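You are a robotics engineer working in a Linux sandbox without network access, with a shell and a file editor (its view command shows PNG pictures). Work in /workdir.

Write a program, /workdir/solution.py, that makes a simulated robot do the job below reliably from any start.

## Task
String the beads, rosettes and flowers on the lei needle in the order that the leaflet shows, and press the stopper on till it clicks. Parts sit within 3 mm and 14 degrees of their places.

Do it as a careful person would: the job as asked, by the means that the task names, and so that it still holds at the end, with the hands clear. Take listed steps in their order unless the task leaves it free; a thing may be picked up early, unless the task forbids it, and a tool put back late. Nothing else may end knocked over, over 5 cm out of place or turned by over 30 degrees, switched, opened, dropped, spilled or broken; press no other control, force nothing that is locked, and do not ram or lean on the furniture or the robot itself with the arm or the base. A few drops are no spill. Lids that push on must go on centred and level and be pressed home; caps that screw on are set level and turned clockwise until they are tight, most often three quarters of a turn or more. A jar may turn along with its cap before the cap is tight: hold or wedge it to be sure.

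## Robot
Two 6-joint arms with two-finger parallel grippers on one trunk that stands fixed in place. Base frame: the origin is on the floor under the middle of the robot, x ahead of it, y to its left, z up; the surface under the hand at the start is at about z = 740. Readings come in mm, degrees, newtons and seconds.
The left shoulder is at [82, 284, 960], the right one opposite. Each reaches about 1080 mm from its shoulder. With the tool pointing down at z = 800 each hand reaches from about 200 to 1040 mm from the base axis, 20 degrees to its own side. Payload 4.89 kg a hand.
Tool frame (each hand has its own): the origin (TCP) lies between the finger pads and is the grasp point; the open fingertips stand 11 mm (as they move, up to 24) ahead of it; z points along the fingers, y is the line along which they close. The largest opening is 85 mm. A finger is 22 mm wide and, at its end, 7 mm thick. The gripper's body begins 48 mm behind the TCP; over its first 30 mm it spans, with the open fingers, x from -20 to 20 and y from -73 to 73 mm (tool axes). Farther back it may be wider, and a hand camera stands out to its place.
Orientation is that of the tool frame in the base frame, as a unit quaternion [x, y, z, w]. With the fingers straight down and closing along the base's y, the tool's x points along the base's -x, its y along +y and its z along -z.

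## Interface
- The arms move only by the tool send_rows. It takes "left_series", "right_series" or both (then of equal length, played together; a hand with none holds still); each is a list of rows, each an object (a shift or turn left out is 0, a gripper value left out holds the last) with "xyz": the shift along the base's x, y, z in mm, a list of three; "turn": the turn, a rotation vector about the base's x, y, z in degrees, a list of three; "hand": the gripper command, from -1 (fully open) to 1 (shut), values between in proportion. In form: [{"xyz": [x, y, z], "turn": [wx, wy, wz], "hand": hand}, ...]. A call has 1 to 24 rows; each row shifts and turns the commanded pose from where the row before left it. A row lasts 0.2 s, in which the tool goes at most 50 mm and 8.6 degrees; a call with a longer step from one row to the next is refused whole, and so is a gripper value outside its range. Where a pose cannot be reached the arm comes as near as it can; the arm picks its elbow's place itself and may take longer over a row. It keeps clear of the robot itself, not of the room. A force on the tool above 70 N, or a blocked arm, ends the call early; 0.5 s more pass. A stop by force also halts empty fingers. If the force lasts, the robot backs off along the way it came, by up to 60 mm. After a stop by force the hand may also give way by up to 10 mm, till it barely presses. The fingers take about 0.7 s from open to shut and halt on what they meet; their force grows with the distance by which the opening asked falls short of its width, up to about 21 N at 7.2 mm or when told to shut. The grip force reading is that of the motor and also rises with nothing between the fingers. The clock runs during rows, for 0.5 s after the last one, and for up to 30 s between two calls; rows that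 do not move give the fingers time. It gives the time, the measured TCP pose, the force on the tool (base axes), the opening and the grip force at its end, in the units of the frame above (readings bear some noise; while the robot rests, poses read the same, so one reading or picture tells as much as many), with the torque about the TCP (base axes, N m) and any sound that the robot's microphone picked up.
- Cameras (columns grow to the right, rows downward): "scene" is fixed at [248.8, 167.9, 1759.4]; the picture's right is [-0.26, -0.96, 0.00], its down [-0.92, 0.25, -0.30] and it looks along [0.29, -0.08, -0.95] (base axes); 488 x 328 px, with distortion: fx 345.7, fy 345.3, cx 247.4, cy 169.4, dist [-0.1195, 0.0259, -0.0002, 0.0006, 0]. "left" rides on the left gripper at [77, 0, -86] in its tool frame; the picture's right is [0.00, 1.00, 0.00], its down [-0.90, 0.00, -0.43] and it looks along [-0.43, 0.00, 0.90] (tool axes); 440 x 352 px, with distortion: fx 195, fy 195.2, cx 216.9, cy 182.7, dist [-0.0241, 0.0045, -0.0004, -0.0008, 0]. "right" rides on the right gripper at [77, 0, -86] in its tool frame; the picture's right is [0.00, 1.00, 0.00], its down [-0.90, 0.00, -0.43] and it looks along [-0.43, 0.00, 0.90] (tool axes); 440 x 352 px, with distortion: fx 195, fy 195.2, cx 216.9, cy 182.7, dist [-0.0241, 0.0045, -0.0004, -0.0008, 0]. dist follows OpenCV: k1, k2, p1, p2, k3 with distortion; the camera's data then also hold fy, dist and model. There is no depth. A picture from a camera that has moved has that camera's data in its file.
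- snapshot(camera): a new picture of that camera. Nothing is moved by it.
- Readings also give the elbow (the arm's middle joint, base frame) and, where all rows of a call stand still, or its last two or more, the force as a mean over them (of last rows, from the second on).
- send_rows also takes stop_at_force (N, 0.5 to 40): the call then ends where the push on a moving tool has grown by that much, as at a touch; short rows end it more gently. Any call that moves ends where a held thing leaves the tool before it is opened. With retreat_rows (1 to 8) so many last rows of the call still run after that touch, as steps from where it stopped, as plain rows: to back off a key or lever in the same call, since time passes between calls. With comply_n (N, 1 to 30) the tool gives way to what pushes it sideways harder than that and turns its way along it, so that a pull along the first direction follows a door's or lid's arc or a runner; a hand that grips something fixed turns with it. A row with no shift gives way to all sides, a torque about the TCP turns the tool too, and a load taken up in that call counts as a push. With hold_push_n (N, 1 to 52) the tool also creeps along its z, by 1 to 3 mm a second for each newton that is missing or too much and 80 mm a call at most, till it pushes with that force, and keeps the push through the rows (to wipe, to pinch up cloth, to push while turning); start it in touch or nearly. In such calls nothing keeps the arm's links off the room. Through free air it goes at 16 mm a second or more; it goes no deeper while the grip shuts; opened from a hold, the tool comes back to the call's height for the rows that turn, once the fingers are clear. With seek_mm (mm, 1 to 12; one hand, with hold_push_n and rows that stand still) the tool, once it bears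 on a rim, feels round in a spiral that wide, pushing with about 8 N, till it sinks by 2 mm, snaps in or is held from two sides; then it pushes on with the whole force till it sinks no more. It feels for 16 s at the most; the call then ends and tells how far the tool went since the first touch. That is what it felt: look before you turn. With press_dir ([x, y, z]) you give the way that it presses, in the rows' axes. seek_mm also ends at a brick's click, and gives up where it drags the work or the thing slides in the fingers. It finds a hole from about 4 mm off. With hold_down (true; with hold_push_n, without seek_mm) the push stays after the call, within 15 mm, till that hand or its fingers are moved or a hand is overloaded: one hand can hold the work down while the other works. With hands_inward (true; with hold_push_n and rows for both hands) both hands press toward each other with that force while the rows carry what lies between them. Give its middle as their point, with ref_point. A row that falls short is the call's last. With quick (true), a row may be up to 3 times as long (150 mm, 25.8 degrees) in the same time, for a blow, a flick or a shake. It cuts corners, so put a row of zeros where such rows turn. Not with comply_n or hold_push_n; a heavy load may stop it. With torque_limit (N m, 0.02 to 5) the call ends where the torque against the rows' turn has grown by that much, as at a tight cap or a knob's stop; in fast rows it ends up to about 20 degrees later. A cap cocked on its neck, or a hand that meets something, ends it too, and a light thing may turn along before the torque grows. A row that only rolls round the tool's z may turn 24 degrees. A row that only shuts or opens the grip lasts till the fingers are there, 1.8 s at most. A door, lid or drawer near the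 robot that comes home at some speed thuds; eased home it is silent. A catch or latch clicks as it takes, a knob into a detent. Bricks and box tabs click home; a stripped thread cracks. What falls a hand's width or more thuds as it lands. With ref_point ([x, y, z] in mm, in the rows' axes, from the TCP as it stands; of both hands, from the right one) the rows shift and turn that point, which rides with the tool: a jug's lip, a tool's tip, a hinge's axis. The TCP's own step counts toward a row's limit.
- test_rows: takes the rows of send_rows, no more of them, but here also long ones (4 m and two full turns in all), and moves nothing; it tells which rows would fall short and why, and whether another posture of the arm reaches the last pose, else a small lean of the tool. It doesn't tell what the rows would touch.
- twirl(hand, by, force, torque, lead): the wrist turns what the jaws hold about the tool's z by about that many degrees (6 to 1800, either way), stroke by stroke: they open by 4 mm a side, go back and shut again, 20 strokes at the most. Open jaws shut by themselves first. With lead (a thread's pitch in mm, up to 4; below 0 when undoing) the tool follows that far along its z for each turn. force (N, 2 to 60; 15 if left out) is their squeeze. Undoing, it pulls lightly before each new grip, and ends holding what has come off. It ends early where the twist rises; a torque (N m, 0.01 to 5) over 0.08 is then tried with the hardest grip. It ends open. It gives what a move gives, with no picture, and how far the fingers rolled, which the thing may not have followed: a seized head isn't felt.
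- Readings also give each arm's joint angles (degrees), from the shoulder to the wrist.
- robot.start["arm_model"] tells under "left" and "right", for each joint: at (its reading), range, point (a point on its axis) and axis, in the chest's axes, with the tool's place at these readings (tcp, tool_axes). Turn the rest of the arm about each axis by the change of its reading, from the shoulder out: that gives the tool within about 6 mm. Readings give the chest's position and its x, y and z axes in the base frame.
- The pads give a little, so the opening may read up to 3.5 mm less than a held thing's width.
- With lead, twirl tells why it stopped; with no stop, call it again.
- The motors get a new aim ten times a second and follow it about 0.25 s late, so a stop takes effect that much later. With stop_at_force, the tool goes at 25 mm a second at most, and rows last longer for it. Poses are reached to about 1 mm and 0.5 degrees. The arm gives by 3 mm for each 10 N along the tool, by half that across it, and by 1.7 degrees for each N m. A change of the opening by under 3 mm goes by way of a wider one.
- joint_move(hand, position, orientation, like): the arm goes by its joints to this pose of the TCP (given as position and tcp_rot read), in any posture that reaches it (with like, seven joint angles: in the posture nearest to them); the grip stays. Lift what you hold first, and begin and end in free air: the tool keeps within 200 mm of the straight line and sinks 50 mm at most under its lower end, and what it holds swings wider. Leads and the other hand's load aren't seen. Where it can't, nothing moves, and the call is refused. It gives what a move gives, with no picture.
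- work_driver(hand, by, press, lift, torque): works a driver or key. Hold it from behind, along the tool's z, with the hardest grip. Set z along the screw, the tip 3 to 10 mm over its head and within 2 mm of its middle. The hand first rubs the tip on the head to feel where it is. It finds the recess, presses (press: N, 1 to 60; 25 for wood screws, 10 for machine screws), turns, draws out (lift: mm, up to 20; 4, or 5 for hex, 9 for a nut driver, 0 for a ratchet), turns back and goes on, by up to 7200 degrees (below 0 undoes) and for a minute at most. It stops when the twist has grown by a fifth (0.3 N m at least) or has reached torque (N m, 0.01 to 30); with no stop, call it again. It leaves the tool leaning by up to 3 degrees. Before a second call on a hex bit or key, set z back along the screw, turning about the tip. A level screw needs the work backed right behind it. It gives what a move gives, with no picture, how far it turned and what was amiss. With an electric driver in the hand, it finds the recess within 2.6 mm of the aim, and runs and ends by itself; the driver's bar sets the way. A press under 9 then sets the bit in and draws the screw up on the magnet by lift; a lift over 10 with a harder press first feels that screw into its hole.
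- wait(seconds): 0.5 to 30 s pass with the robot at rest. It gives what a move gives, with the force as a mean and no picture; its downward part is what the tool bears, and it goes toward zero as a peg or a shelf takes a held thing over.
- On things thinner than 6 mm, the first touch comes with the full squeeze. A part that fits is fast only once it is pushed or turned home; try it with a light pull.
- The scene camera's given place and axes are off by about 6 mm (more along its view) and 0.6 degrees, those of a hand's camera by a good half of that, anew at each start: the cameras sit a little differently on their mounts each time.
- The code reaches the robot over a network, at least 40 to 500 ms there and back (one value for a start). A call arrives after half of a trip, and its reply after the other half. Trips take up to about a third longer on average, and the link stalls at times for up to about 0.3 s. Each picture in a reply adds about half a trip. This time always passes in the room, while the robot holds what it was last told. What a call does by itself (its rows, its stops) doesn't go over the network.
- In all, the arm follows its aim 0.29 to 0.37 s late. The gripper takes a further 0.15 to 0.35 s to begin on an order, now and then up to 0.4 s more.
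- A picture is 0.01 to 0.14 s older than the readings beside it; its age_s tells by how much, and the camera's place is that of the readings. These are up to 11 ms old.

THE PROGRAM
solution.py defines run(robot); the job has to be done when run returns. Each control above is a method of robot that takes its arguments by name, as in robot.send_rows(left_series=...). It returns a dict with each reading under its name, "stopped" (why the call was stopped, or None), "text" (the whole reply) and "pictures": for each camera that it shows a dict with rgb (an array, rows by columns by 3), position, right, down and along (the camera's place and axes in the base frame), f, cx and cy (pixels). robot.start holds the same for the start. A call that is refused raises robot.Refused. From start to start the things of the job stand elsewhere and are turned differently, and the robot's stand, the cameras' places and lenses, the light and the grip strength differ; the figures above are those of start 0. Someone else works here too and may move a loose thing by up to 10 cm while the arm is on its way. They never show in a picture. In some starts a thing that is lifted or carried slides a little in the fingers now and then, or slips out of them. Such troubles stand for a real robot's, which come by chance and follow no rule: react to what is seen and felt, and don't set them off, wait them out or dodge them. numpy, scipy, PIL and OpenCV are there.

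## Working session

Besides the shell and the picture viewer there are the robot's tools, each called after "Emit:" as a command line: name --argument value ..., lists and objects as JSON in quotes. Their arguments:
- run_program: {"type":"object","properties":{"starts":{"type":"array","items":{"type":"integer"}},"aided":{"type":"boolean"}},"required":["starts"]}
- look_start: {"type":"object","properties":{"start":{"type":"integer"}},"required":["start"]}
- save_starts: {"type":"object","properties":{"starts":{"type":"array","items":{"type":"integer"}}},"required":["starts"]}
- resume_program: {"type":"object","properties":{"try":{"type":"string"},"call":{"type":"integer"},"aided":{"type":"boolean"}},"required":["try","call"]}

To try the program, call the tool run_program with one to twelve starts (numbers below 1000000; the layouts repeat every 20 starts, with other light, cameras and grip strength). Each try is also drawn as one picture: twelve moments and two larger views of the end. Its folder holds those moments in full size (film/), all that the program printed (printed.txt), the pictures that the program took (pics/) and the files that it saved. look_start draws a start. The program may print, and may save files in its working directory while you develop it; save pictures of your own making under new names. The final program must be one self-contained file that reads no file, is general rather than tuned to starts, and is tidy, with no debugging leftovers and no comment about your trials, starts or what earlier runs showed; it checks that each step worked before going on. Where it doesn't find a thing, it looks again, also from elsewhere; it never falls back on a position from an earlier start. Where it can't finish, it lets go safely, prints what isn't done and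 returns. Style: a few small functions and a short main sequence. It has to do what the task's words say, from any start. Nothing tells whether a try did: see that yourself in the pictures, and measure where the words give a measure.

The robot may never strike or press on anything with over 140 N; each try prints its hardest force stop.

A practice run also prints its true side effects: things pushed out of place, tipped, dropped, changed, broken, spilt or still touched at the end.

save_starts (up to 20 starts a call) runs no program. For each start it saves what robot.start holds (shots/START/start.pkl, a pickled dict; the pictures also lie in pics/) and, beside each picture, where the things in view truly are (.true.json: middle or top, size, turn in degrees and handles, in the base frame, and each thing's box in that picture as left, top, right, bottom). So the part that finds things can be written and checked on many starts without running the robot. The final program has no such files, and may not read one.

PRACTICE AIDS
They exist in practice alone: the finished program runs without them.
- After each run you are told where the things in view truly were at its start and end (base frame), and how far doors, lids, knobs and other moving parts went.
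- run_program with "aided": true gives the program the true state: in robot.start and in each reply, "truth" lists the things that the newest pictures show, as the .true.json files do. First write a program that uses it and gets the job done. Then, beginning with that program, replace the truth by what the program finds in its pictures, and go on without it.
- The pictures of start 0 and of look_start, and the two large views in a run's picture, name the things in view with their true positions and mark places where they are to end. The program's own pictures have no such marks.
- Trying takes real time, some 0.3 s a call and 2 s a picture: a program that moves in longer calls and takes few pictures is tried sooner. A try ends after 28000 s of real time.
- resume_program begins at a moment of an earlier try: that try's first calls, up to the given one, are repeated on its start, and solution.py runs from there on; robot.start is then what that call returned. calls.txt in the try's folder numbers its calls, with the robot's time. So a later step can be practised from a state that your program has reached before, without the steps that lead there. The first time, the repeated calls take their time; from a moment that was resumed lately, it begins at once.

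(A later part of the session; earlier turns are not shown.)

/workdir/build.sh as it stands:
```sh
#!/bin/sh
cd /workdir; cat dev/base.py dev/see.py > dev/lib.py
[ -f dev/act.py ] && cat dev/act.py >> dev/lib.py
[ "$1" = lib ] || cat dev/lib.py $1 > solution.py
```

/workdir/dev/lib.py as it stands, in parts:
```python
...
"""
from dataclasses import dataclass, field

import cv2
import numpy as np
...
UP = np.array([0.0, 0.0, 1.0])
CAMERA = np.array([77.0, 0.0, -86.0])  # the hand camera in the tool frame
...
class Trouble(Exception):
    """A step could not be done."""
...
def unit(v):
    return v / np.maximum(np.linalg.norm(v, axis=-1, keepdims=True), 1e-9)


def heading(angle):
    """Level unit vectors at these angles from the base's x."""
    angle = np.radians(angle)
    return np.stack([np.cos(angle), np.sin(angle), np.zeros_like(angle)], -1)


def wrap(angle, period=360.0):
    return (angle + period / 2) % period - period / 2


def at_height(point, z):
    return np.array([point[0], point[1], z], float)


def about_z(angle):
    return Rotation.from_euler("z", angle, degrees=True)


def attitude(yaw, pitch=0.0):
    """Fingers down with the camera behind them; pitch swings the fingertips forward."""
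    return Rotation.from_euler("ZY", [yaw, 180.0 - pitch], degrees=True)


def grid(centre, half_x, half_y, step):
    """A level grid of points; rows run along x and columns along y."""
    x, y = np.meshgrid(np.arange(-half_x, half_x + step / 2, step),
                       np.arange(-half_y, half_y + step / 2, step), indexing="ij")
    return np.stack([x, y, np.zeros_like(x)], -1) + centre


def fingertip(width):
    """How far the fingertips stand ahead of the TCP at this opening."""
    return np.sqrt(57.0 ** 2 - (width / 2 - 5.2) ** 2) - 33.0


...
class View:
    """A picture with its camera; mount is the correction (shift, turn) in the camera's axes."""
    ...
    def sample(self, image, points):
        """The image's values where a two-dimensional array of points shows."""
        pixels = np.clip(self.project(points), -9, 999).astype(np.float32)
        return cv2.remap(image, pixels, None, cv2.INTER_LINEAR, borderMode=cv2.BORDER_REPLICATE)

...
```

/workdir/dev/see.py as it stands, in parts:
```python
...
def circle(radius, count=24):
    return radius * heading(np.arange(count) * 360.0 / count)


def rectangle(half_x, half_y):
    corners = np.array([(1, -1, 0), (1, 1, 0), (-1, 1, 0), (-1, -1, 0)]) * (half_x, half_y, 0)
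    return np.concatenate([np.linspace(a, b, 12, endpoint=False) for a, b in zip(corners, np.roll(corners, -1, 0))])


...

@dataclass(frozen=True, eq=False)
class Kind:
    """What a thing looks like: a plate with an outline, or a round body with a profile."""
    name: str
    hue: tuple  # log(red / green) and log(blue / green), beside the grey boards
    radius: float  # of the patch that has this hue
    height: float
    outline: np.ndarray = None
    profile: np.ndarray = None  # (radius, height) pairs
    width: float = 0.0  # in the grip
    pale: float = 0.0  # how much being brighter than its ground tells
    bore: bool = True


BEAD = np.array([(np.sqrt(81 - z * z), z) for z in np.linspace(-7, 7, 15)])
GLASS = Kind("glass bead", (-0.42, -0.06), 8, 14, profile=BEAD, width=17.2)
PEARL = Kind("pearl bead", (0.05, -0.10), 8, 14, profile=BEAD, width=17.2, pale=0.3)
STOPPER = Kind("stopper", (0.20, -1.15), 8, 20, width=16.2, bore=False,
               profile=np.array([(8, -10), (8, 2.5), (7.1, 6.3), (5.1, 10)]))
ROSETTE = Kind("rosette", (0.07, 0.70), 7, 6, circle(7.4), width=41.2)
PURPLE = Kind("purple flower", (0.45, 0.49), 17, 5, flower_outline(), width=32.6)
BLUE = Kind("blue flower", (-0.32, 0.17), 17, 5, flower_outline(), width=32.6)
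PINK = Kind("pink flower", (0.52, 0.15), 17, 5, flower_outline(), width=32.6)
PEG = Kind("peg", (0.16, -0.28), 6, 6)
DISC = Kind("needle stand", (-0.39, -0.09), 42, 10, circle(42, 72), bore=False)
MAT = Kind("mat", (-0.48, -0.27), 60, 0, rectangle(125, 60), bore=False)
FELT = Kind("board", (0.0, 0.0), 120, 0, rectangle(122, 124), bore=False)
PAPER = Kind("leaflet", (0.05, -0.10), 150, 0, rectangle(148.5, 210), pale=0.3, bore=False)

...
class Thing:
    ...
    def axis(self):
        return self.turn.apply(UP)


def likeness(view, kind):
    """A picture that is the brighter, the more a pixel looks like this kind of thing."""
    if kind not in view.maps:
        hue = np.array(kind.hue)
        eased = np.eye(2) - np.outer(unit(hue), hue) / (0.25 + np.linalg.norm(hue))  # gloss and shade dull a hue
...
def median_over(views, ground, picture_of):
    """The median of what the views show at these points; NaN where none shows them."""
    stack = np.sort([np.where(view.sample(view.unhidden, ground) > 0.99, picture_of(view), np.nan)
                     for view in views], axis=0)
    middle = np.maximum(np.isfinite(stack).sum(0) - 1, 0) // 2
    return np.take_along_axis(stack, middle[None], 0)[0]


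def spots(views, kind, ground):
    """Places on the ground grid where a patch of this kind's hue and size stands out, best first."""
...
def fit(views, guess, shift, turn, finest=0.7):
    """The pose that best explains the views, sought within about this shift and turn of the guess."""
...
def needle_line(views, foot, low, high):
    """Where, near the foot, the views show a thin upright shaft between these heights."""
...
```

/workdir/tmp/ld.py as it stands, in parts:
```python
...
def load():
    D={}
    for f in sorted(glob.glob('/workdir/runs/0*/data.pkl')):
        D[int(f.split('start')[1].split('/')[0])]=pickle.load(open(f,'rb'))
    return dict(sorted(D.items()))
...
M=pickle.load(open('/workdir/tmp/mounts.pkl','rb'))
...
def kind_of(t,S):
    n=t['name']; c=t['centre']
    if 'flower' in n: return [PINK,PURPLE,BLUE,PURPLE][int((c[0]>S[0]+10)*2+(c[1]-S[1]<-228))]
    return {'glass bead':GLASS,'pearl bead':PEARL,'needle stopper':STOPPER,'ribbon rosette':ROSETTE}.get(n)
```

View /workdir/tmp/o.png

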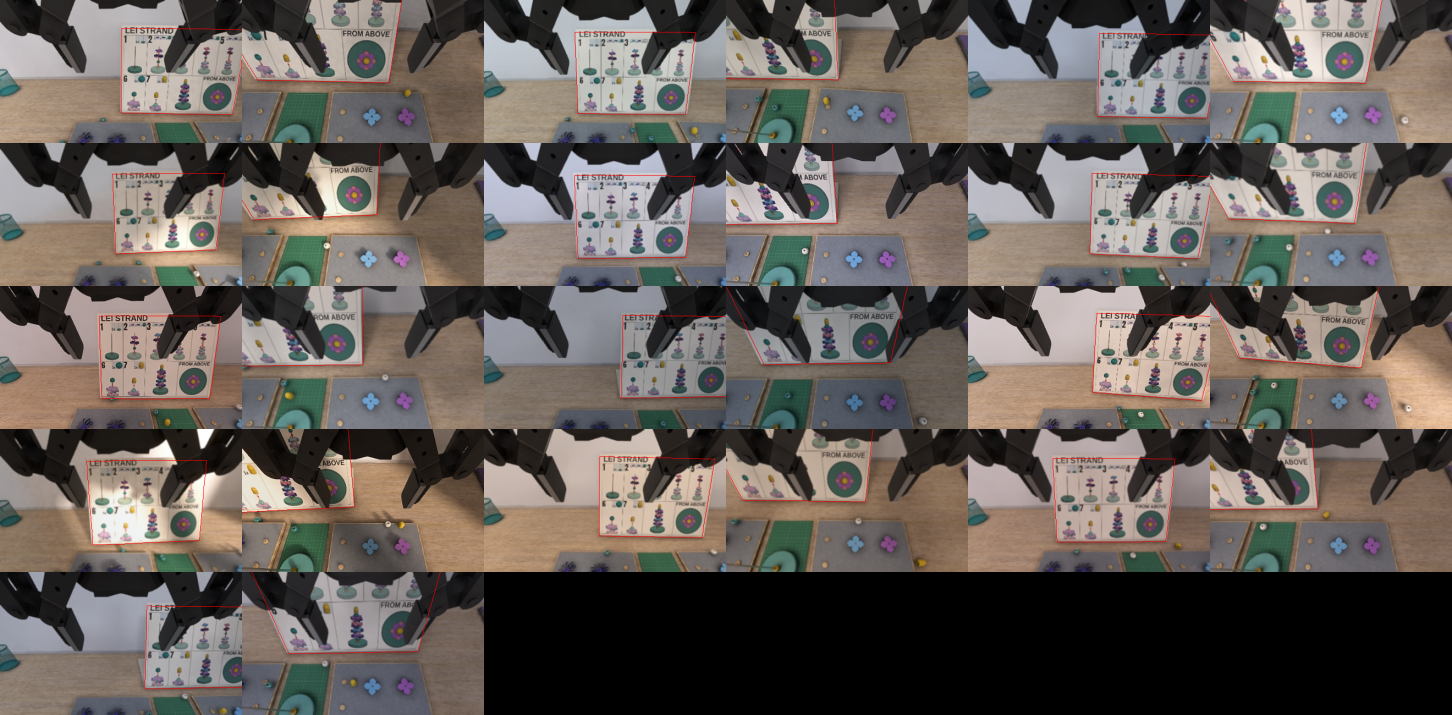

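```bash
cd /workdir; python - <<'E'
s=open('dev/see.py').read()
s=s.replace('PAPER = Kind("leaflet", (0.05, -0.10), 150, 0, rectangle(148.5, 210), pale=0.3, bore=False)','PAPER = Kind("leaflet", (-0.05, 0.05), 30, 0, rectangle(155, 210), bore=False)')
s=s.replace('''    bore: bool = True
''','''    bore: bool = True

    @property
    def extent(self):
        return max(self.width * 0.68, self.radius)
''')
s=s.replace('''        return self.turn.apply(UP)
''','''        return self.turn.apply(UP)

    @property
    def yaw(self):
        x, y, _ = self.turn.apply((1, 0, 0))
        return np.degrees(np.arctan2(y, x))
''')
open('dev/see.py','w').write(s)
E
cat > dev/act.py <<'E'


# ---------------------------------------------------------------- arms

def hand_boxes(width, held=None):
    """Boxes (low corner, high corner) in the tool frame that enclose the hand and what it holds."""
    tip, half = fingertip(width), width / 2
    boxes = [[(-11, -half - 7.5, tip - 12), (11, half + 7.5, tip)],
             [(-11, -half - 15, tip - 36), (11, half + 15, tip - 12)],
             [(-20, -min(half + 34, 75), -40), (20, min(half + 34, 75), tip - 36)],
             [(-21, -74, -80), (21, 74, -35)],
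             [(-45, -60, -170), (45, 60, -78)],
             [(-65, -65, -310), (65, 65, -170)],
             [(30, -24, -140), (112, 24, -70)]]
    if held:
        size = np.array([held.kind.extent, held.kind.extent, held.kind.height / 2])
        boxes.append([held.centre - size, held.centre + size])
    return np.array(boxes)


def gaps(points, boxes):
    """The distance of each point from the nearest box; below 0 inside it."""
    beyond = np.maximum(boxes[:, :1] - points, points - boxes[:, 1:])
    return np.min(np.linalg.norm(np.maximum(beyond, 0), axis=2) + np.minimum(beyond.max(2), 0), axis=0)


def pose_with(local, at, yaw, pitch=0.0):
    """The pose (x, y, z, yaw, pitch) that puts this point of the tool frame at that place."""
    return np.r_[at - attitude(yaw, pitch).apply(local), yaw, pitch]


def shifted(pose, by):
    return pose + np.r_[by, 0, 0]


class Arm:
    """One arm: its readings, the pose that it was last told, its camera and what it holds."""

    def __init__(self, robot, name):
        self.robot, self.name, self.side = robot, name, 1 if name == "left" else -1
        self.base = np.array([60.0, 420.0 * self.side, 960.0])
        self.reply, self.mount, self.cast = robot.start, np.zeros(6), np.array([0.0, 0.05])
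        self.aim, self.opening, self.held = self.pose, 85.0, None

    @property
    def position(self):
        return np.array(self.reply[f"{self.name}_position"], float)

    @property
    def turn(self):
        return Rotation.from_quat(self.reply[f"{self.name}_tcp_rot"])

    @property
    def width(self):
        return self.reply[f"{self.name}_grip_width"]

    @property
    def pose(self):
        _, across, fingers = self.turn.as_matrix().T
        yaw = np.degrees(np.arctan2(-across[0], across[1]))
        return np.r_[self.position, yaw, np.degrees(np.arctan2(fingers @ heading(yaw), -fingers[2]))]

    def reach_left(self, pose):
        """How much farther the arm could stretch or fold in this pose."""
        fingers = attitude(*pose[3:]).apply(UP)
        wrist = pose[:3] - 242 * fingers - self.base
        link = 100 * unit(np.array([-fingers[2], fingers[:2] @ unit(wrist[:2])]))
        span = np.hypot(np.sqrt(max(wrist[:2] @ wrist[:2] - 131 ** 2, 0)) - link[0], wrist[2] - link[1])
        return min(814 - span, span - 140)

    def rows_to(self, pose, step=45.0):
        change = pose - self.aim
        count = int(np.ceil(max(np.linalg.norm(change[:3]) / step, np.linalg.norm(change[3:]) / 8.4, 0.1)))
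        turns = [attitude(*between[3:]) for between in np.linspace(self.aim, pose, count + 1)]
        self.aim = pose
        return [{"xyz": (change[:3] / count).tolist(), "turn": (after * before.inv()).as_rotvec(degrees=True).tolist()}
                for before, after in zip(turns, turns[1:])]

    def hand_row(self, opening):
        self.opening = opening
        return {"hand": 1 - 2 * opening / 85}

    def send(self, rows, **options):
        """Plays the rows; False if the arm was stopped or fell short."""
        for first in range(0, len(rows), 24):
            self.reply = self.robot.send_rows(**{f"{self.name}_series": rows[first:first + 24]}, **options)
            if cut_short(self.reply):
                self.aim = self.pose
                return False
        return True

    def move(self, pose, step=45.0, **options):
        return self.send(self.rows_to(pose, step) + [{}], **options)

    def grip(self, opening):
        self.send([self.hand_row(opening), {}])

    def trim(self, within):
        """Takes out what the readings still show of a miss."""
        for _ in range(4):
            miss, twist = self.aim[:3] - self.position, (attitude(*self.aim[3:]) * self.turn.inv()).as_rotvec(degrees=True)
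            if np.linalg.norm(miss[:2]) < within and abs(miss[2]) < 1 and np.linalg.norm(twist) < 1:
                return
            self.send([{"xyz": np.clip(miss, -20, 20).tolist(), "turn": np.clip(twist, -4, 4).tolist()}, {}])

    def look(self):
        return View(self.robot.snapshot(camera=self.name)["pictures"][self.name], self.mount, self.width, self.cast)

    def to_base(self, thing):
        return Thing(thing.kind, self.position + self.turn.apply(thing.centre), self.turn * thing.turn)

    def to_tool(self, thing):
        return Thing(thing.kind, self.turn.inv().apply(thing.centre - self.position), self.turn.inv() * thing.turn)


def cut_short(reply):
    return bool(reply["stopped"]) or "out of reach" in reply["text"]


def move_both(arms, poses):
    """Moves both arms at once with open hands."""
    series = [arm.rows_to(pose) for arm, pose in zip(arms, poses)]
    count = max(map(len, series)) + 1
    for arm, rows in zip(arms, series):
        rows[0].update(arm.hand_row(85.0))
        rows += [{}] * (count - len(rows))
    for first in range(0, count, 24):
        reply = arms[0].robot.send_rows(left_series=series[0][first:first + 24], right_series=series[1][first:first + 24])
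        arms[0].reply = arms[1].reply = reply
        if cut_short(reply):
            for arm in arms:
                arm.aim = arm.pose
            return


# ---------------------------------------------------------------- the bench

STRAND = [(GLASS, 0), (ROSETTE, -90), (PURPLE, -90), (PEARL, 0), (ROSETTE, -45), (BLUE, -45),
          (GLASS, 0), (ROSETTE, 0), (PINK, 0), (PEARL, 0), (ROSETTE, 45), (PURPLE, 45),
          (GLASS, 0), (STOPPER, 0)]  # from the bottom up, each with the yaw that the leaflet gives it
COLLAR, TIP = 29.0, 156.0  # the needle's free length begins and ends so far above the table
HIGH_LOOKS = [(10, 170, 280, 0, 25), (60, 170, 210, 0, 0), (70, 330, 210, 0, -5),
              (-50, 330, 210, 20, -25), (-70, 200, 220, 0, -15)]  # poses of the left hand from the mat
LOW_LOOKS = [(-10, 230, 130, -50, -20), (-40, 290, 140, -85, 10), (-40, 250, 150, -20, 20), (-30, 200, 130, 60, 0)]
LATTICE = np.array(list(product((0, 0.5, 1), repeat=3)))


class Bench:
    """The table as the hand cameras show it, and the ways across it."""

    def __init__(self, robot):
        self.arms = [Arm(robot, "left"), Arm(robot, "right")]
        self.table, self.strung = 740.0, []
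        self.middle = self.stand = None
        self.plates, self.loose = [], []

    @property
    def stack_top(self):
        return self.table + COLLAR + sum(kind.height for kind in self.strung)

    def look_with_both(self, poses, origin):
        """Each arm's views from these poses, mirrored for the right one."""
        views = [[], []]
        for pose in poses:
            move_both(self.arms, [shifted(np.multiply(pose, (1, arm.side, 1, arm.side, 1)), origin) for arm in self.arms])
            for arm, own in zip(self.arms, views):
                own.append(arm.look())
        return views

    def find_mat(self):
        ground = grid(np.array([700.0, 0.0, self.table]), 400, 500, 5)
        for pose in ((520, 200, 310, 0, 0), (440, 330, 380, 0, 10), (600, 150, 330, 0, -10)):
            views = sum(self.look_with_both([pose], self.table * UP), [])
            green = np.any([(view.sample(view.hue, ground)[..., 0] < -0.25) & (view.sample(view.unhidden, ground) > 0.99)
                            for view in views], axis=0)
            cover = cv2.blur(np.float32(green), (25, 51))
            if cover.max() > 0.55:
                return ground[cover > 0.95 * cover.max()].mean(0)
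        raise Trouble("the needle stand's mat is not in sight")

    def calibrate(self):
        """Finds the kit, then each camera's mount and colour cast, and the table's height."""
        self.middle, levels = self.find_mat(), []
        views = self.look_with_both(LOW_LOOKS + HIGH_LOOKS, self.middle)
        for arm, own in zip(self.arms, views):
            felt = grid(self.middle + (0, 203 * arm.side, 10), 100, 100, 5)
            arm.mount, level = calibrate(own, at_height(felt.mean((0, 1)), self.table))
            arm.cast = np.nanmedian(median_over(own, felt, lambda view: view.sample(view.hue, felt)), (0, 1))
            levels.append(level)
            for view in own:
                view.cast = arm.cast
        self.table = self.middle[2] = np.mean(levels)
        self.take_stock(views)

    def survey(self):
        for arm in self.arms:
            self.park(arm)
        self.take_stock(self.look_with_both(HIGH_LOOKS, self.middle))

    def take_stock(self, views):
        """Places the stand, the mat, the boards, the leaflet and the parts that are still loose."""
        views, high = views[0] + views[1], views[0][-5:] + views[1][-5:]
        discs = spots(views, DISC, grid(self.middle + 14 * UP, 160, 300, 4))
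        if not discs:
            raise Trouble("the needle stand is not in sight")
        self.stand = fit(high, Thing(DISC, at_height(discs[0].centre, self.table + 11)), (8, 8, 0), (0, 0, 0))
        leaning = Thing(PAPER, self.middle + (252, 0, 134), Rotation.from_euler("y", -60, degrees=True))
        self.plates = [(fit(high, leaning, (30, 150, 0), (0, 0, 8), 2), (158, 216, 3)),
                       (fit(high, Thing(MAT, self.middle + 3 * UP), (30, 20, 0), (0, 0, 8), 2), (125, 60, 0))]
        self.plates += [(fit(high, Thing(FELT, self.middle + (0, 203 * side, 10)), (50, 50, 0), (0, 0, 10), 2), (126.5, 128.5, 0))
                        for side in (1, -1)]
        self.loose = []
        for kind in dict.fromkeys([kind for kind, _ in STRAND] + [PEG]):
            lift = 12 if kind.outline is None else 20
            found = [thing for thing in spots(views, kind, grid(self.middle + lift * UP, 300, 520, 2)) if self.plausible(thing)]
            self.loose += found[:14 if kind is PEG else self.missing(kind)]

    def missing(self, kind):
        return [kind for kind, _ in STRAND[len(self.strung):]].count(kind)

    def plausible(self, thing):
        """Whether a spot is clear enough, and neither a print on the leaflet nor on the needle."""
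        leaflet = self.plates[0][0]
        _, along, out = leaflet.turn.apply(at_height(thing.centre, self.table) - leaflet.centre, inverse=True)
        printed = out < 2 and abs(along) < 215 - 0.6 * out
        return thing.score > 0.035 and not printed and np.linalg.norm((thing.centre - self.stand.centre)[:2]) > 25

    def obstacles(self):
        """Balls (x, y, z, radius) that stand for the needle, its stand and load, and the loose things."""
        foot = at_height(self.stand.centre, self.table)
        balls = [(*foot + z * UP, 7) for z in np.arange(20, TIP + 1, 4)]
        balls += [(*foot + point + 14 * UP, 4) for point in np.vstack([circle(39.5, 36), circle(22, 12)])]
        balls += [(*at_height(foot + point, z), 5) for point in circle(25, 16)
                  for z in np.arange(self.stack_top, self.table + COLLAR + 14, -9)]
        balls += [(*thing.centre - (thing.kind is PEG) * 4 * UP, thing.kind.extent) for thing in self.loose]
        return np.array(balls + [(*point, 0) for plate, _ in self.plates for point in plate.centre + plate.turn.apply(plate.kind.outline)])

    def room(self, arm, opening):
        """A function that tells how far a pose is from touching anything and from the end of the arm's reach."""
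        boxes, balls = hand_boxes(opening, arm.held), self.obstacles()
        skin = (boxes[:, :1] + LATTICE * (boxes[:, 1:] - boxes[:, :1])).reshape(-1, 3)

        def room_at(pose):
            turn = attitude(*pose[3:]).as_matrix()
            points = pose[:3] + skin @ turn.T
            free = [arm.reach_left(pose), points[:, 2].min() - self.table,
                    np.min(gaps((balls[:, :3] - pose[:3]) @ turn, boxes) - balls[:, 3])]
            for plate, (x, y, z) in self.plates:
                slab = np.array([[(-x, -y, -80), (x, y, z)]])
                free.append(gaps((points - plate.centre) @ plate.turn.as_matrix(), slab).min())
            return min(free)
        return room_at

    def go(self, arm, goal, opening=None):
        """Takes the hand to the goal by the lowest way that is free."""
        opening = arm.opening if opening is None else opening
        room, start = self.room(arm, max(opening, arm.width)), arm.aim
        ends = [(end[:3], room(end)) for end in (start, goal)]

        def lifted(pose, height, back):
            return shifted(pose, max(height - pose[2], 0) * UP + back * unit(at_height(arm.base - pose[:3], 0)))

        def shortfall(route):
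            poses = np.vstack([np.linspace(a, b, 2 + int(np.linalg.norm(b - a) / 12)) for a, b in zip([start] + route, route)])
            return max(min([10] + [free + 0.15 * np.linalg.norm(pose[:3] - end) for end, free in ends]) - room(pose) for pose in poses)

        routes = [[goal]] + [[lifted(start, self.table + height, back), lifted(goal, self.table + height, back), goal]
                             for height in (100, 205, 250) for back in (0, 30, 70)]
        route = next((route for route in routes if shortfall(route) < 1), None) or min(routes, key=shortfall)
        rows = [row for pose in route for row in arm.rows_to(pose, 30.0 if arm.held else 45.0) + [{}]]
        rows[0].update(arm.hand_row(opening))
        if not arm.send(rows):
            raise Trouble(f"the {arm.name} hand was held up on its way")

    def park(self, arm):
        goal = np.array([self.middle[0] - 110, 400 * arm.side, self.table + 230, 0, 0])
        if np.linalg.norm(goal - arm.aim) > 20:
            self.go(arm, goal)

    def arm_for(self, thing):
        """The arm that best reaches both the thing and the needle; the other one makes way."""
        poses = [np.r_[thing.centre + 40 * UP, 0, 0], np.r_[at_height(self.stand.centre, self.table + 200), 0, 0]]
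        other, arm = sorted(self.arms, key=lambda arm: min(arm.reach_left(poses[1]), 20) - np.linalg.norm(poses[0][:3] - arm.base))
        self.park(other)
        return arm


# ---------------------------------------------------------------- fetching a part

def tilt(kind, axis):
    """The angle by which a part with this axis is off standing; a bead stands on either end."""
    return np.degrees(np.arccos(np.clip(axis[..., 2] if kind is STOPPER else np.abs(axis[..., 2]), -1, 1)))


def viewpoint(room, point, yaw, behind, aside):
    """The free pose that looks at the point most nearly from this place, and how far it had to give way."""
    for way, back, rise in sorted((2 * back + rise, back, rise) for back in (0, 20, 45, 80) for rise in range(0, 170, 12)):
        eye = point + (132 + rise) * UP - (behind + back) * heading(yaw) + aside * heading(yaw + 90)
        if room(pose := pose_with(CAMERA, eye, yaw)) > 10:
            break
    return pose, way


def inspect(bench, arm, guess):
    """Looks closely at a part from several sides and gives its pose."""
    room, kind, views = bench.room(arm, 85.0), guess.kind, []
    yaw = min(range(-90, 91, 30), key=lambda yaw: viewpoint(room, guess.centre, yaw, 5, 0)[1] + 0.5 * abs(yaw))
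    for places in ([(60, 75), (60, -75), (5, 0)], [(-20, 100), (95, 0), (-20, -100)]):
        for behind, aside in places:
            bench.go(arm, viewpoint(room, guess.centre, yaw, behind, aside * arm.side)[0], 85.0)
            views.append(arm.look())
        part = standing = fit(views, Thing(kind, guess.centre), (6, 6, 9), (0, 0, 120 * (kind.outline is not None)))
        if kind.outline is None:
            part = max((fit(views, Thing(kind, standing.centre), (3, 3, 3), (150, 150, 150)) for _ in range(3)),
                       key=lambda part: part.score.sum())
        if standing.score.mean() > part.score.mean() - 0.035:
            part = standing
            break
    if part.score.min() < 0.25:
        raise Trouble(f"the {kind.name} is not where it was")
    return part


PITCHES = np.arange(-60, 31, 5)
PITCHED = np.array([attitude(0, pitch).as_matrix() for pitch in PITCHES])


def righting(kind, axis):
    """The pitch at which to set down a part with this axis in the tool frame, and how badly it stands then."""
    cost = tilt(kind, PITCHED @ axis) + 0.2 * np.abs(PITCHES)
    return PITCHES[np.argmin(cost)], cost.min()


def choose_grip(bench, arm, part):
    """The handiest free pose in which to close the fingers on the part."""
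    kind, room = part.kind, bench.room(arm, part.kind.width + 12)
    yaws = np.arange(-135, 136, 7.5)
    if kind.outline is not None:
        yaws = wrap(part.yaw + (np.array([0, 180]) if kind is ROSETTE else np.array([45, 135, 225, 315])))
    options = []
    for yaw, pitch in product(yaws[np.abs(yaws) < 140], (0, 12, -12, 25, -25, -40)):
        cost = 0.06 * abs(yaw) + 0.5 * abs(pitch)
        if tilt(kind, part.axis) > 1:
            cost += righting(kind, attitude(yaw, pitch).inv().apply(part.axis))[1]
        options += [(cost + 1.5 * abs(aside) + 5 * (4.5 - depth), (aside, 0, fingertip(kind.width) - depth), yaw, pitch)
                    for aside in (0, 3, -3, 6, -6) for depth in (4.5, 3, 1.5)]
    best, best_cost = None, np.inf
    for cost, local, yaw, pitch in sorted(options):
        if cost >= best_cost:
            break
        pose = pose_with(local, part.centre, yaw, pitch)
        cost += 40 * max(1 - room(pose), 0)
        if cost < best_cost:
            cost += 10 * max(4 - room(above(pose)), 0)
        if cost < best_cost:
            best, best_cost = pose, cost
    if room(best) < -2:
        raise Trouble(f"the fingers have no room at the {kind.name}")
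    return best


def above(pose, by=32.0):
    return shifted(pose, -by * attitude(*pose[3:]).apply(UP))


def pick(bench, arm, part):
    """Grips the part and lifts it."""
    kind, pose = part.kind, choose_grip(bench, arm, part)
    bench.go(arm, above(pose), kind.width + 12)
    arm.move(above(pose, 14), 10)
    arm.trim(0.8)
    again = fit([arm.look()], part, (3, 3, 0), (0, 0, 0))
    if again.score[0] < 0.25 or np.linalg.norm(again.centre - part.centre) > 3:
        raise Trouble(f"the {kind.name} has moved")
    if not arm.move(pose, 3, stop_at_force=4):
        if np.linalg.norm(arm.position - pose[:3]) > 3:
            raise Trouble(f"the fingers met something beside the {kind.name}")
        arm.move(above(arm.aim, 1))
    arm.grip(0.0)
    arm.held = arm.to_tool(part)
    arm.held.centre[1] = 0
    arm.move(shifted(arm.aim, 14 * UP), 5)
    arm.move(shifted(above(pose), 8 * UP), 12)
    check_grip(arm)


def check_grip(arm):
    kind = arm.held.kind
    if not kind.width - 5 < arm.width < kind.width + 3:
        arm.held = arm.held if arm.width > 3 else None
        raise Trouble(f"the {kind.name} is not in the grip as it should be")


def set_down(bench, arm):
    """Stands the held part, as upright as the wrist allows, on a free place of the table."""
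    held = arm.held
    pitch = righting(held.kind, held.axis)[0]
    yaw = 90 * arm.side * (pitch < -20)
    places = grid(at_height((bench.middle[0] - 215, 0.5 * bench.middle[1] + 110 * arm.side), bench.table), 30, 90, 30).reshape(-1, 3)
    room = bench.room(arm, held.kind.width + 12)
    place = max(places, key=lambda place: min(np.min(np.linalg.norm(bench.obstacles()[:, :3] - place, axis=1)), 90)
                + room(pose_with(held.centre, place + 80 * UP, yaw, pitch)))
    pose = pose_with(held.centre, place + (held.kind.height / 2 - 3) * UP, yaw, pitch)
    bench.go(arm, shifted(pose, 40 * UP))
    arm.move(shifted(pose, 15 * UP), 10)
    if not arm.move(pose, 1.2, stop_at_force=2.5):
        arm.move(shifted(arm.aim, 0.7 * UP))
    left = Thing(held.kind, at_height(arm.to_base(held).centre, bench.table + held.kind.height / 2), score=1.0)
    arm.grip(arm.width + 12)
    arm.held = None
    arm.move(shifted(arm.aim, 45 * UP), 15)
    bench.loose.insert(0, left)


def fetch(bench, kind):
    """Gets a part of this kind into a hand, upright; one that lies is stood up first."""
    for _ in range(6):
        guess = next((thing for thing in bench.loose if thing.kind is kind), None)
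        if guess is None:
            raise Trouble(f"no {kind.name} is in sight")
        arm = bench.arm_for(guess)
        part = inspect(bench, arm, guess)
        bench.loose.remove(guess)
        pick(bench, arm, part)
        if tilt(kind, part.axis) < 1:
            return arm
        set_down(bench, arm)
    raise Trouble(f"the {kind.name} does not stand up")


# ---------------------------------------------------------------- threading

POKES = [(0, 0), (0, 0), (1.5, 0), (-1.5, 0), (0, 1.5), (0, -1.5)]  # along the tool's x and y


def find_needle(bench, arm, hover):
    """Measures the needle from both sides of the pose over it."""
    yaw, views = hover[3], []
    sides = [shifted(hover, 25 * heading(yaw) + aside * heading(yaw + 90)) for aside in (45, -45)]
    for pose in sorted(sides, key=lambda pose: np.linalg.norm(pose - arm.aim)):
        while arm.reach_left(pose) < 5:
            pose = shifted(pose, 5 * unit(arm.base - pose[:3]) * (1, 1, 0))
        bench.go(arm, pose)
        views.append(arm.look())
        check_grip(arm)
    disc = fit(views, bench.stand, (5, 5, 0), (0, 0, 0))
    if disc.score.min() < 0.1:
        raise Trouble("the needle stand is not where it was")
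    bench.stand = disc
    return needle_line(views, disc.centre, max(bench.stack_top + 2, bench.table + TIP - 45), bench.table + TIP - 4)


def follow_held(arm, view):
    """Measures anew where the held part sits between the fingers."""
    check_grip(arm)
    flat = arm.held.kind.outline is not None
    seen = fit([view], arm.to_base(arm.held), (2, 2, 0), (0, 0, 8 * flat))
    arm.held = arm.to_tool(seen)


def threading_yaw(arm, yaw):
    """The tool's yaw at which the held part has the yaw it is to have."""
    kind = arm.held.kind
    if kind.outline is None:
        return 0.0
    return wrap(arm.aim[3] + yaw - arm.to_base(arm.held).yaw + 5 * arm.side, 180 if kind is ROSETTE else 90) - 5 * arm.side


def set_on_needle(bench, arm, yaw):
    """Brings the held part's hole over the tip and lowers it a little way on."""
    kind, yaw, pitch = arm.held.kind, threading_yaw(arm, yaw), arm.aim[4]

    def over(foot, gap):
        return pose_with(arm.held.centre, at_height(foot, bench.table + TIP + kind.height / 2 + gap), yaw, pitch)

    foot = find_needle(bench, arm, over(bench.stand.centre, 14))
    bench.go(arm, over(foot, 12))
    for poke in POKES:
        follow_held(arm, arm.look())
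        aim = foot + about_z(yaw).apply((*poke, 0))
        arm.move(over(aim, 4), 4)
        arm.trim(0.35)
        if arm.move(over(aim, -6), 1.0, stop_at_force=3.5):
            return
        arm.move(over(aim, 8), 5)
    raise Trouble(f"the {kind.name} does not go onto the needle")


def string(bench, arm, yaw):
    """Threads the held part, lets it down the needle and checks that it lies on the others."""
    kind = arm.held.kind
    set_on_needle(bench, arm, yaw)
    top = shifted(arm.aim, 22 * UP)
    bottom = arm.to_base(arm.held).centre[2] - kind.height / 2
    depth = min(bottom - bench.stack_top - (7 if kind.outline is not None else 2.5), 48 - kind.height / 2)
    arm.move(shifted(arm.aim, -depth * UP), 5, stop_at_force=6)
    arm.grip(arm.width + 12)
    arm.held = None
    arm.move(top, 20)
    seat = Thing(kind, at_height(bench.stand.centre, bench.stack_top + kind.height / 2), about_z(yaw))
    seen = fit([arm.look()], seat, (1.5, 1.5, 2), (0, 0, 10))
    bench.strung.append(kind)


def press_stopper(bench, arm):
    set_on_needle(bench, arm, 0)
    top = shifted(arm.aim, 22 * UP)
    arm.move(shifted(arm.aim, -9 * UP), 0.6, stop_at_force=22)
    arm.grip(arm.width + 12)
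    arm.held = None
    arm.move(top, 20)
    bench.strung.append(STOPPER)


def recover(bench):
    """Backs the hands off, sets down what they hold and looks at everything again."""
    for arm in bench.arms:
        if arm.position[2] < bench.table + 70:
            arm.move(above(arm.aim), 10)
        if arm.held:
            set_down(bench, arm)
    bench.survey()


def add_to_strand(bench, kind, yaw):
    for _ in range(6):
        try:
            arm = fetch(bench, kind)
            return press_stopper(bench, arm) if kind is STOPPER else string(bench, arm, yaw)
        except Trouble as trouble:
            print(f"Trying again: {trouble}.")
            recover(bench)
    raise Trouble(f"the {kind.name} could not be strung")


def run(robot):
    bench = Bench(robot)
    try:
        bench.calibrate()
        for kind, yaw in STRAND:
            add_to_strand(bench, kind, yaw)
    except Trouble as trouble:
        print(f"Not done: {trouble}; {len(bench.strung)} of {len(STRAND)} parts are on the needle.")
    for arm in bench.arms:
        bench.park(arm)
E
python - <<'E'
s=open('/workdir/dev/base.py').read()
s=s.replace("from dataclasses import dataclass, field\n","from dataclasses import dataclass, field\nfrom itertools import product\n")
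open('/workdir/dev/base.py','w').write(s)
s=open('/workdir/dev/see.py').read()
s=s.replace("@dataclass\nclass Thing","@dataclass(eq=False)\nclass Thing")
s=s.replace('''    stack = np.sort([np.where(view.sample(view.unhidden, ground) > 0.99, picture_of(view), np.nan)
                     for view in views], axis=0)''','''    stack = np.array([picture_of(view) for view in views])
    stack[np.array([view.sample(view.unhidden, ground) < 0.99 for view in views])] = np.nan
    stack.sort(axis=0)''')
open('/workdir/dev/see.py','w').write(s)
E
cat > dev/debug.py <<'E'


# ================================================================ practice only
import pickle, time, traceback, functools, builtins, sys
np.set_printoptions(precision=2, suppress=True, linewidth=200)
_LOG = open('log.txt', 'w'); _S = {'n': 0, 'clock': 0, 'pic': 0, 'truth': None, 'depth': 0}; _PICS = []; _EV = []
def log(*a):
    _LOG.write(f"[{_S['n']:4d} {_S['clock']:6.1f}] " + ' ' * _S['depth'] + ' '.join(str(x) for x in a) + '\n'); _LOG.flush()
def print(*a): log('PRINT', *a); builtins.print(f"[{_S['n']}]", *a)
def _show(x):
    if isinstance(x, Thing): return f"<{x.kind.name} {x.centre} ax{x.axis} yaw{x.yaw:.0f} s{np.round(x.score, 2)}>"
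    if isinstance(x, Kind): return x.name
    if isinstance(x, Arm): return x.name
    if isinstance(x, (Bench, View)) or callable(x): return ''
    if isinstance(x, (list, tuple)): return '[' + ','.join(_show(y) for y in x) + ']' if not (x and isinstance(x[0], View)) else 'pics' + str([v.picture.get('id') for v in x])
    return str(x)
class _Robot:
    def __init__(s, r): s.r = r; s.start = r.start; s.Refused = r.Refused
    def snapshot(s, camera):
        r = s.r.snapshot(camera=camera); _S['n'] += 1; p = r['pictures'][camera]; p['id'] = len(_PICS); p['call'] = _S['n']; _PICS.append(p)
        if 'truth' in r: _S['truth'] = p['truth'] = r['truth']
        return r
    def __getattr__(s, name):
        def call(**k):
            r = getattr(s.r, name)(**k); _S['n'] += 1; _S['clock'] = r.get('clock', _S['clock'])
            hands = [h for h in ('left', 'right') if h + '_series' in k]
            o = {a: b for a, b in k.items() if 'series' not in a}
            if len(hands) == 1:
                h = hands[0]
                log('   >', h[0], len(k[h + '_series']), o or '', np.array(r[h + '_position']), 'F', np.array(r[h + '_contact_force']), 'w', r[h + '_grip_width'], r[h + '_grip_force'],
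                    'STOP ' + str(r['stopped'])[:60] if r['stopped'] else '', *[l[:150] for l in r['text'].split('\n') if 'heard' in l or 'reach' in l])
            elif r['stopped'] or 'reach' in r['text']: log('   > both', r['stopped'], *[l[:150] for l in r['text'].split('\n') if 'reach' in l])
            return r
        return call
def _wrap(f, name):
    @functools.wraps(f)
    def g(*a, **k):
        quiet = name in ('fit', 'needle_line', 'choose_grip', 'calibrate')
        if not quiet: log(name, *[_show(x) for x in a])
        _S['depth'] += 1
        try: r = f(*a, **k)
        finally: _S['depth'] -= 1
        if name == 'fit': log('fit', _show(a[0]), _show(r), 'd', r.centre - a[1].centre)
        elif name in ('follow_held', 'pick'): log('=held', _show([x for x in a if isinstance(x, Arm)][0].held))
        elif name == 'take_stock': log('=stock', a[0].table, *[_show(t) for t in a[0].loose if t.kind is not PEG], sum(t.kind is PEG for t in a[0].loose))
        elif r is not None and not isinstance(r, Arm): log('=' + name, _show(r))
        if name == 'calibrate': _EV.append(r)
        return r
    return g
for _n in 'fit needle_line calibrate inspect choose_grip pick set_down fetch find_needle follow_held set_on_needle string press_stopper recover'.split():
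    if _n in globals(): globals()[_n] = _wrap(globals()[_n], _n)
Bench.take_stock = _wrap(Bench.take_stock, 'take_stock')
_init = Bench.__init__
def _binit(s, r): _init(s, r); _S['bench'] = s
Bench.__init__ = _binit
_run = run
def run(robot):
    t = time.process_time()
    try: _run(_Robot(robot))
    except Exception: log(traceback.format_exc()); builtins.print(traceback.format_exc()[-900:])
    b = _S['bench']; log('cpu', time.process_time() - t)
    pickle.dump({'pics': _PICS, 'mount': {a.name: a.mount for a in b.arms}, 'cast': {a.name: a.cast for a in b.arms}}, open('pics.pkl', 'wb'))
E
./build.sh dev/debug.py; python -m pyflakes solution.py 2>/dev/null | head; python -c "import solution" ; rm -f log.txt; cd tmp; cat > a.py <<'E'
from ld import *
import lib
D=load()
class R: pass
for s in (28,39):
    d=D[s]; r=R(); r.start=pickle.load(open('/workdir/shots/0/start.pkl','rb'))
    b=Bench(r); b.middle=d['S']+(10,0,0); W=survey(D,s); o=[4,5,6,7,0,1,2,8,3]
    t0=time.time(); b.take_stock([[W[a][k] for k in o] for a in ('left','right')]); print('stock',time.time()-t0)
    print([(t.kind.name[:3],t.centre[:2].round().tolist(),round(float(t.score),2)) for t in b.loose if t.kind is not PEG],[(p.centre.round(),round(p.yaw,1)) for p,_ in b.plates])
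    for a,t,pics,now in d['close']:
        kind=kind_of(t,d['S']); VV=[View(p,M[s,a][0],85,W[a][0].cast) for p in pics]
        f=fit(VV,Thing(kind,np.array(t['centre'])),(4,4,5),(120,120,120) if t['tilt'] else (0,0,120))
        keep=b.loose; b.loose=[x for x in keep if np.linalg.norm((x.centre-f.centre)[:2])>12]
        t0=time.time(); arm=b.arms[a=='right']
        try: g=choose_grip(b,arm,f); print(kind.name,f.centre,t['tilt'],g-np.r_[f.centre,0,0],round(b.room(arm,kind.width+12)(g),1),round(time.time()-t0,2))
        except Trouble as e: print(e)
        b.loose=keep
E
python a.py
```

```text
stock 12.727644205093384
[('gla', [834.0, 317.0], 0.16), ('gla', [776.0, 169.0], 0.14), ('gla', [576.0, 135.0], 0.1), ('ros', [622.0, 393.0], 0.07), ('ros', [624.0, 299.0], 0.05), ('ros', [724.0, 395.0], 0.05), ('ros', [726.0, 297.0], 0.04), ('pur', [620.0, -161.0], 0.15), ('pur', [720.0, -161.0], 0.15), ('pea', [792.0, -119.0], 0.13), ('pea', [530.0, -199.0], 0.11), ('blu', [720.0, -75.0], 0.11), ('pin', [620.0, -75.0], 0.13), ('sto', [740.0, 143.0], 0.21)] [(array([922., 151., 874.]), np.float64(-0.5)), (array([670., 111., 743.]), np.float64(0.1)), (array([672., 314., 750.]), np.float64(-0.5)), (array([668., -93., 750.]), np.float64(0.0))]
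glass bead [777.51 168.86 749.49] 0 [  0.    0.   19.4 -82.5   0. ] 1.8 0.04
glass bead [576.22 133.18 749.22] 0 [ 0.   0.  19.4  0.   0. ] 2.4 0.01
glass bead [836.41 319.29 747.35] 123 [-6.   0.  19.4  0.   0. ] 2.9 0.1
stopper [740.61 142.9  752.87] 0 [ 0.    0.   19.43 -7.5   0.  ] 6.0 0.01
rosette [720.28 299.09 763.9 ] 0 [  0.     0.    17.38 -72.89   0.  ] 11.4 0.0
rosette [720.38 391.51 762.98] 0 [  0.     0.    17.38 -22.1    0.  ] 10.5 0.0
pearl bead [ 529.34 -200.36  747.76] 0 [ 0.   0.  19.4  0.   0. ] 1.4 0.01
pearl bead [ 787.3  -119.29  757.5 ] 0 [ 0.   0.  19.4  0.   0. ] 3.7 0.01
purple flower [ 619.13 -160.87  762.96] 0 [  0.     0.    18.41 -10.97   0.  ] 10.0 0.0
blue flower [719.17 -75.83 762.55] 0 [ 0.    0.   18.41 39.68  0.  ] 9.6 0.0
stock 12.274276971817017
[('gla', [620.0, 140.0], 0.19), ('gla', [664.0, 318.0], 0.1), ('gla', [826.0, 102.0], 0.09), ('ros', [722.0, 292.0], 0.08), ('ros', [822.0, 292.0], 0.07), ('ros', [824.0, 198.0], 0.07), ('ros', [722.0, 198.0], 0.06), ('pur', [720.0, -260.0], 0.15), ('pur', [822.0, -262.0], 0.15), ('pea', [890.0, -38.0], 0.19), ('pea', [658.0, -196.0], 0.15), ('blu', [820.0, -176.0], 0.11), ('pin', [720.0, -176.0], 0.12), ('sto', [834.0, -124.0], 0.11)] [(array([1015., -118.,  874.]), np.float64(0.2)), (array([770.,  11., 743.]), np.float64(0.1)), (array([771., 214., 750.]), np.float64(-0.3)), (array([ 771., -193.,  750.]), np.float64(0.1))]
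glass bead [663.73 316.84 757.2 ] 0 [ 0.   0.  19.4  0.   0. ] 3.4 0.02
glass bead [823.58 102.13 757.62] 0 [ 0.   0.  19.4  7.5  0. ] 1.0 0.02
glass bead [620.9  139.46 749.47] 123 [  -2.3    -5.54   19.4  -112.5     0.  ] 1.0 0.05
rosette [819.72 199.45 763.  ] 0 [  0.     0.    17.38 -76.56   0.  ] 10.5 0.0
rosette [819.57 291.55 763.68] 0 [  0.     0.    17.38 -22.79   0.  ] 11.2 0.0
pearl bead [ 661.74 -197.12  757.05] 0 [ 0.   0.  19.4  0.   0. ] 3.2 0.02
pearl bead [890.41 -39.23 750.52] 0 [ 0.   0.  19.4  0.   0. ] 2.9 0.02
stopper [ 828.92 -110.26  761.37] 0 [ -2.29   8.54  18.97 -75.    25.  ] 1.3 0.81
purple flower [ 718.02 -261.26  763.59] 0 [  0.     0.    18.41 -11.47   0.  ] 10.6 0.01
blue flower [ 818.55 -175.76  763.05] 0 [ 0.    0.   18.41 40.33  0.  ] 10.1 0.01
```

```bash
cd /workdir; sed -i 's/thing.score > 0.035/thing.score > (0.04 if thing.kind is PEG else 0.02)/' dev/act.py; ./build.sh dev/debug.py
```

```text
(no output)
```

Emit:
run_program --starts '[21]'

```text
start 21: the program ran to its end; ended at 820 s after 455 calls; force stops 0; side effects: none; picture: runs/012_start21/film.png
truly, at the start (base frame, mm): glass bead middle [502.0, -15.0, 750.0], turned -106.0 degrees; ribbon rosette middle [673.0, 203.0, 762.0], turned -76.0 degrees; lei flower middle [574.0, -265.0, 761.0], turned -55.0 degrees; pearl bead middle [467.0, -59.0, 747.0], turned 166.0 degrees; ribbon rosette middle [679.0, 295.0, 762.0], turned -25.0 degrees; lei flower middle [672.0, -177.0, 761.0], turned -4.0 degrees; glass bead middle [762.0, 268.0, 747.0], turned -96.0 degrees; ribbon rosette middle [573.0, 209.0, 762.0], turned 26.0 degrees; lei flower middle [572.0, -180.0, 761.0], turned 47.0 degrees; pearl bead middle [599.0, -354.0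, 747.0], turned -79.0 degrees; ribbon rosette middle [579.0, 301.0, 762.0], turned 77.0 degrees; lei flower middle [674.0, -262.0, 761.0], turned 98.0 degrees; glass bead middle [686.0, 383.0, 747.0], turned 172.0 degrees; needle stopper middle [670.0, -82.0, 760.0], turned 37.0 degrees; strand petal board middle [622.0, -196.0, 751.0], turned -89.0 degrees; strand rosette board middle [624.0, 221.0, 751.0], turned -93.0 degrees
truly, at the end (base frame, mm): glass bead middle [611.0, 10.0, 875.0], turned -116.0 degrees; ribbon rosette middle [610.0, 10.0, 835.0], turned 0.0 degrees; lei flower middle [611.0, 9.0, 791.0], turned -1.0 degrees; pearl bead middle [610.0, 10.0, 850.0], turned 157.0 degrees; ribbon rosette middle [610.0, 10.0, 860.0], turned 46.0 degrees; lei flower middle [610.0, 10.0, 816.0], turned -45.0 degrees; ribbon rosette middle [611.0, 9.0, 786.0], turned -91.0 degrees; lei flower middle [610.0, 10.0, 841.0], turned 90.0 degrees; ribbon rosette middle [610.0, 9.0, 810.0], turned -45.0 degrees; lei flower middle [611.0, 10.0, 865.0], turned 137.0 degrees; glass bead middle [611.0, 10.0, 776.0], turned 160.0 degrees; needle stopper middle [610.0, 9.0, 895.0], turned 35.0 degrees; strand rosette board middle [624.0, 222.0, 751.0], turned -94.0 degrees; strand petal board middle [622.0, -197.0, 751.0], turned -89.0 degrees
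```

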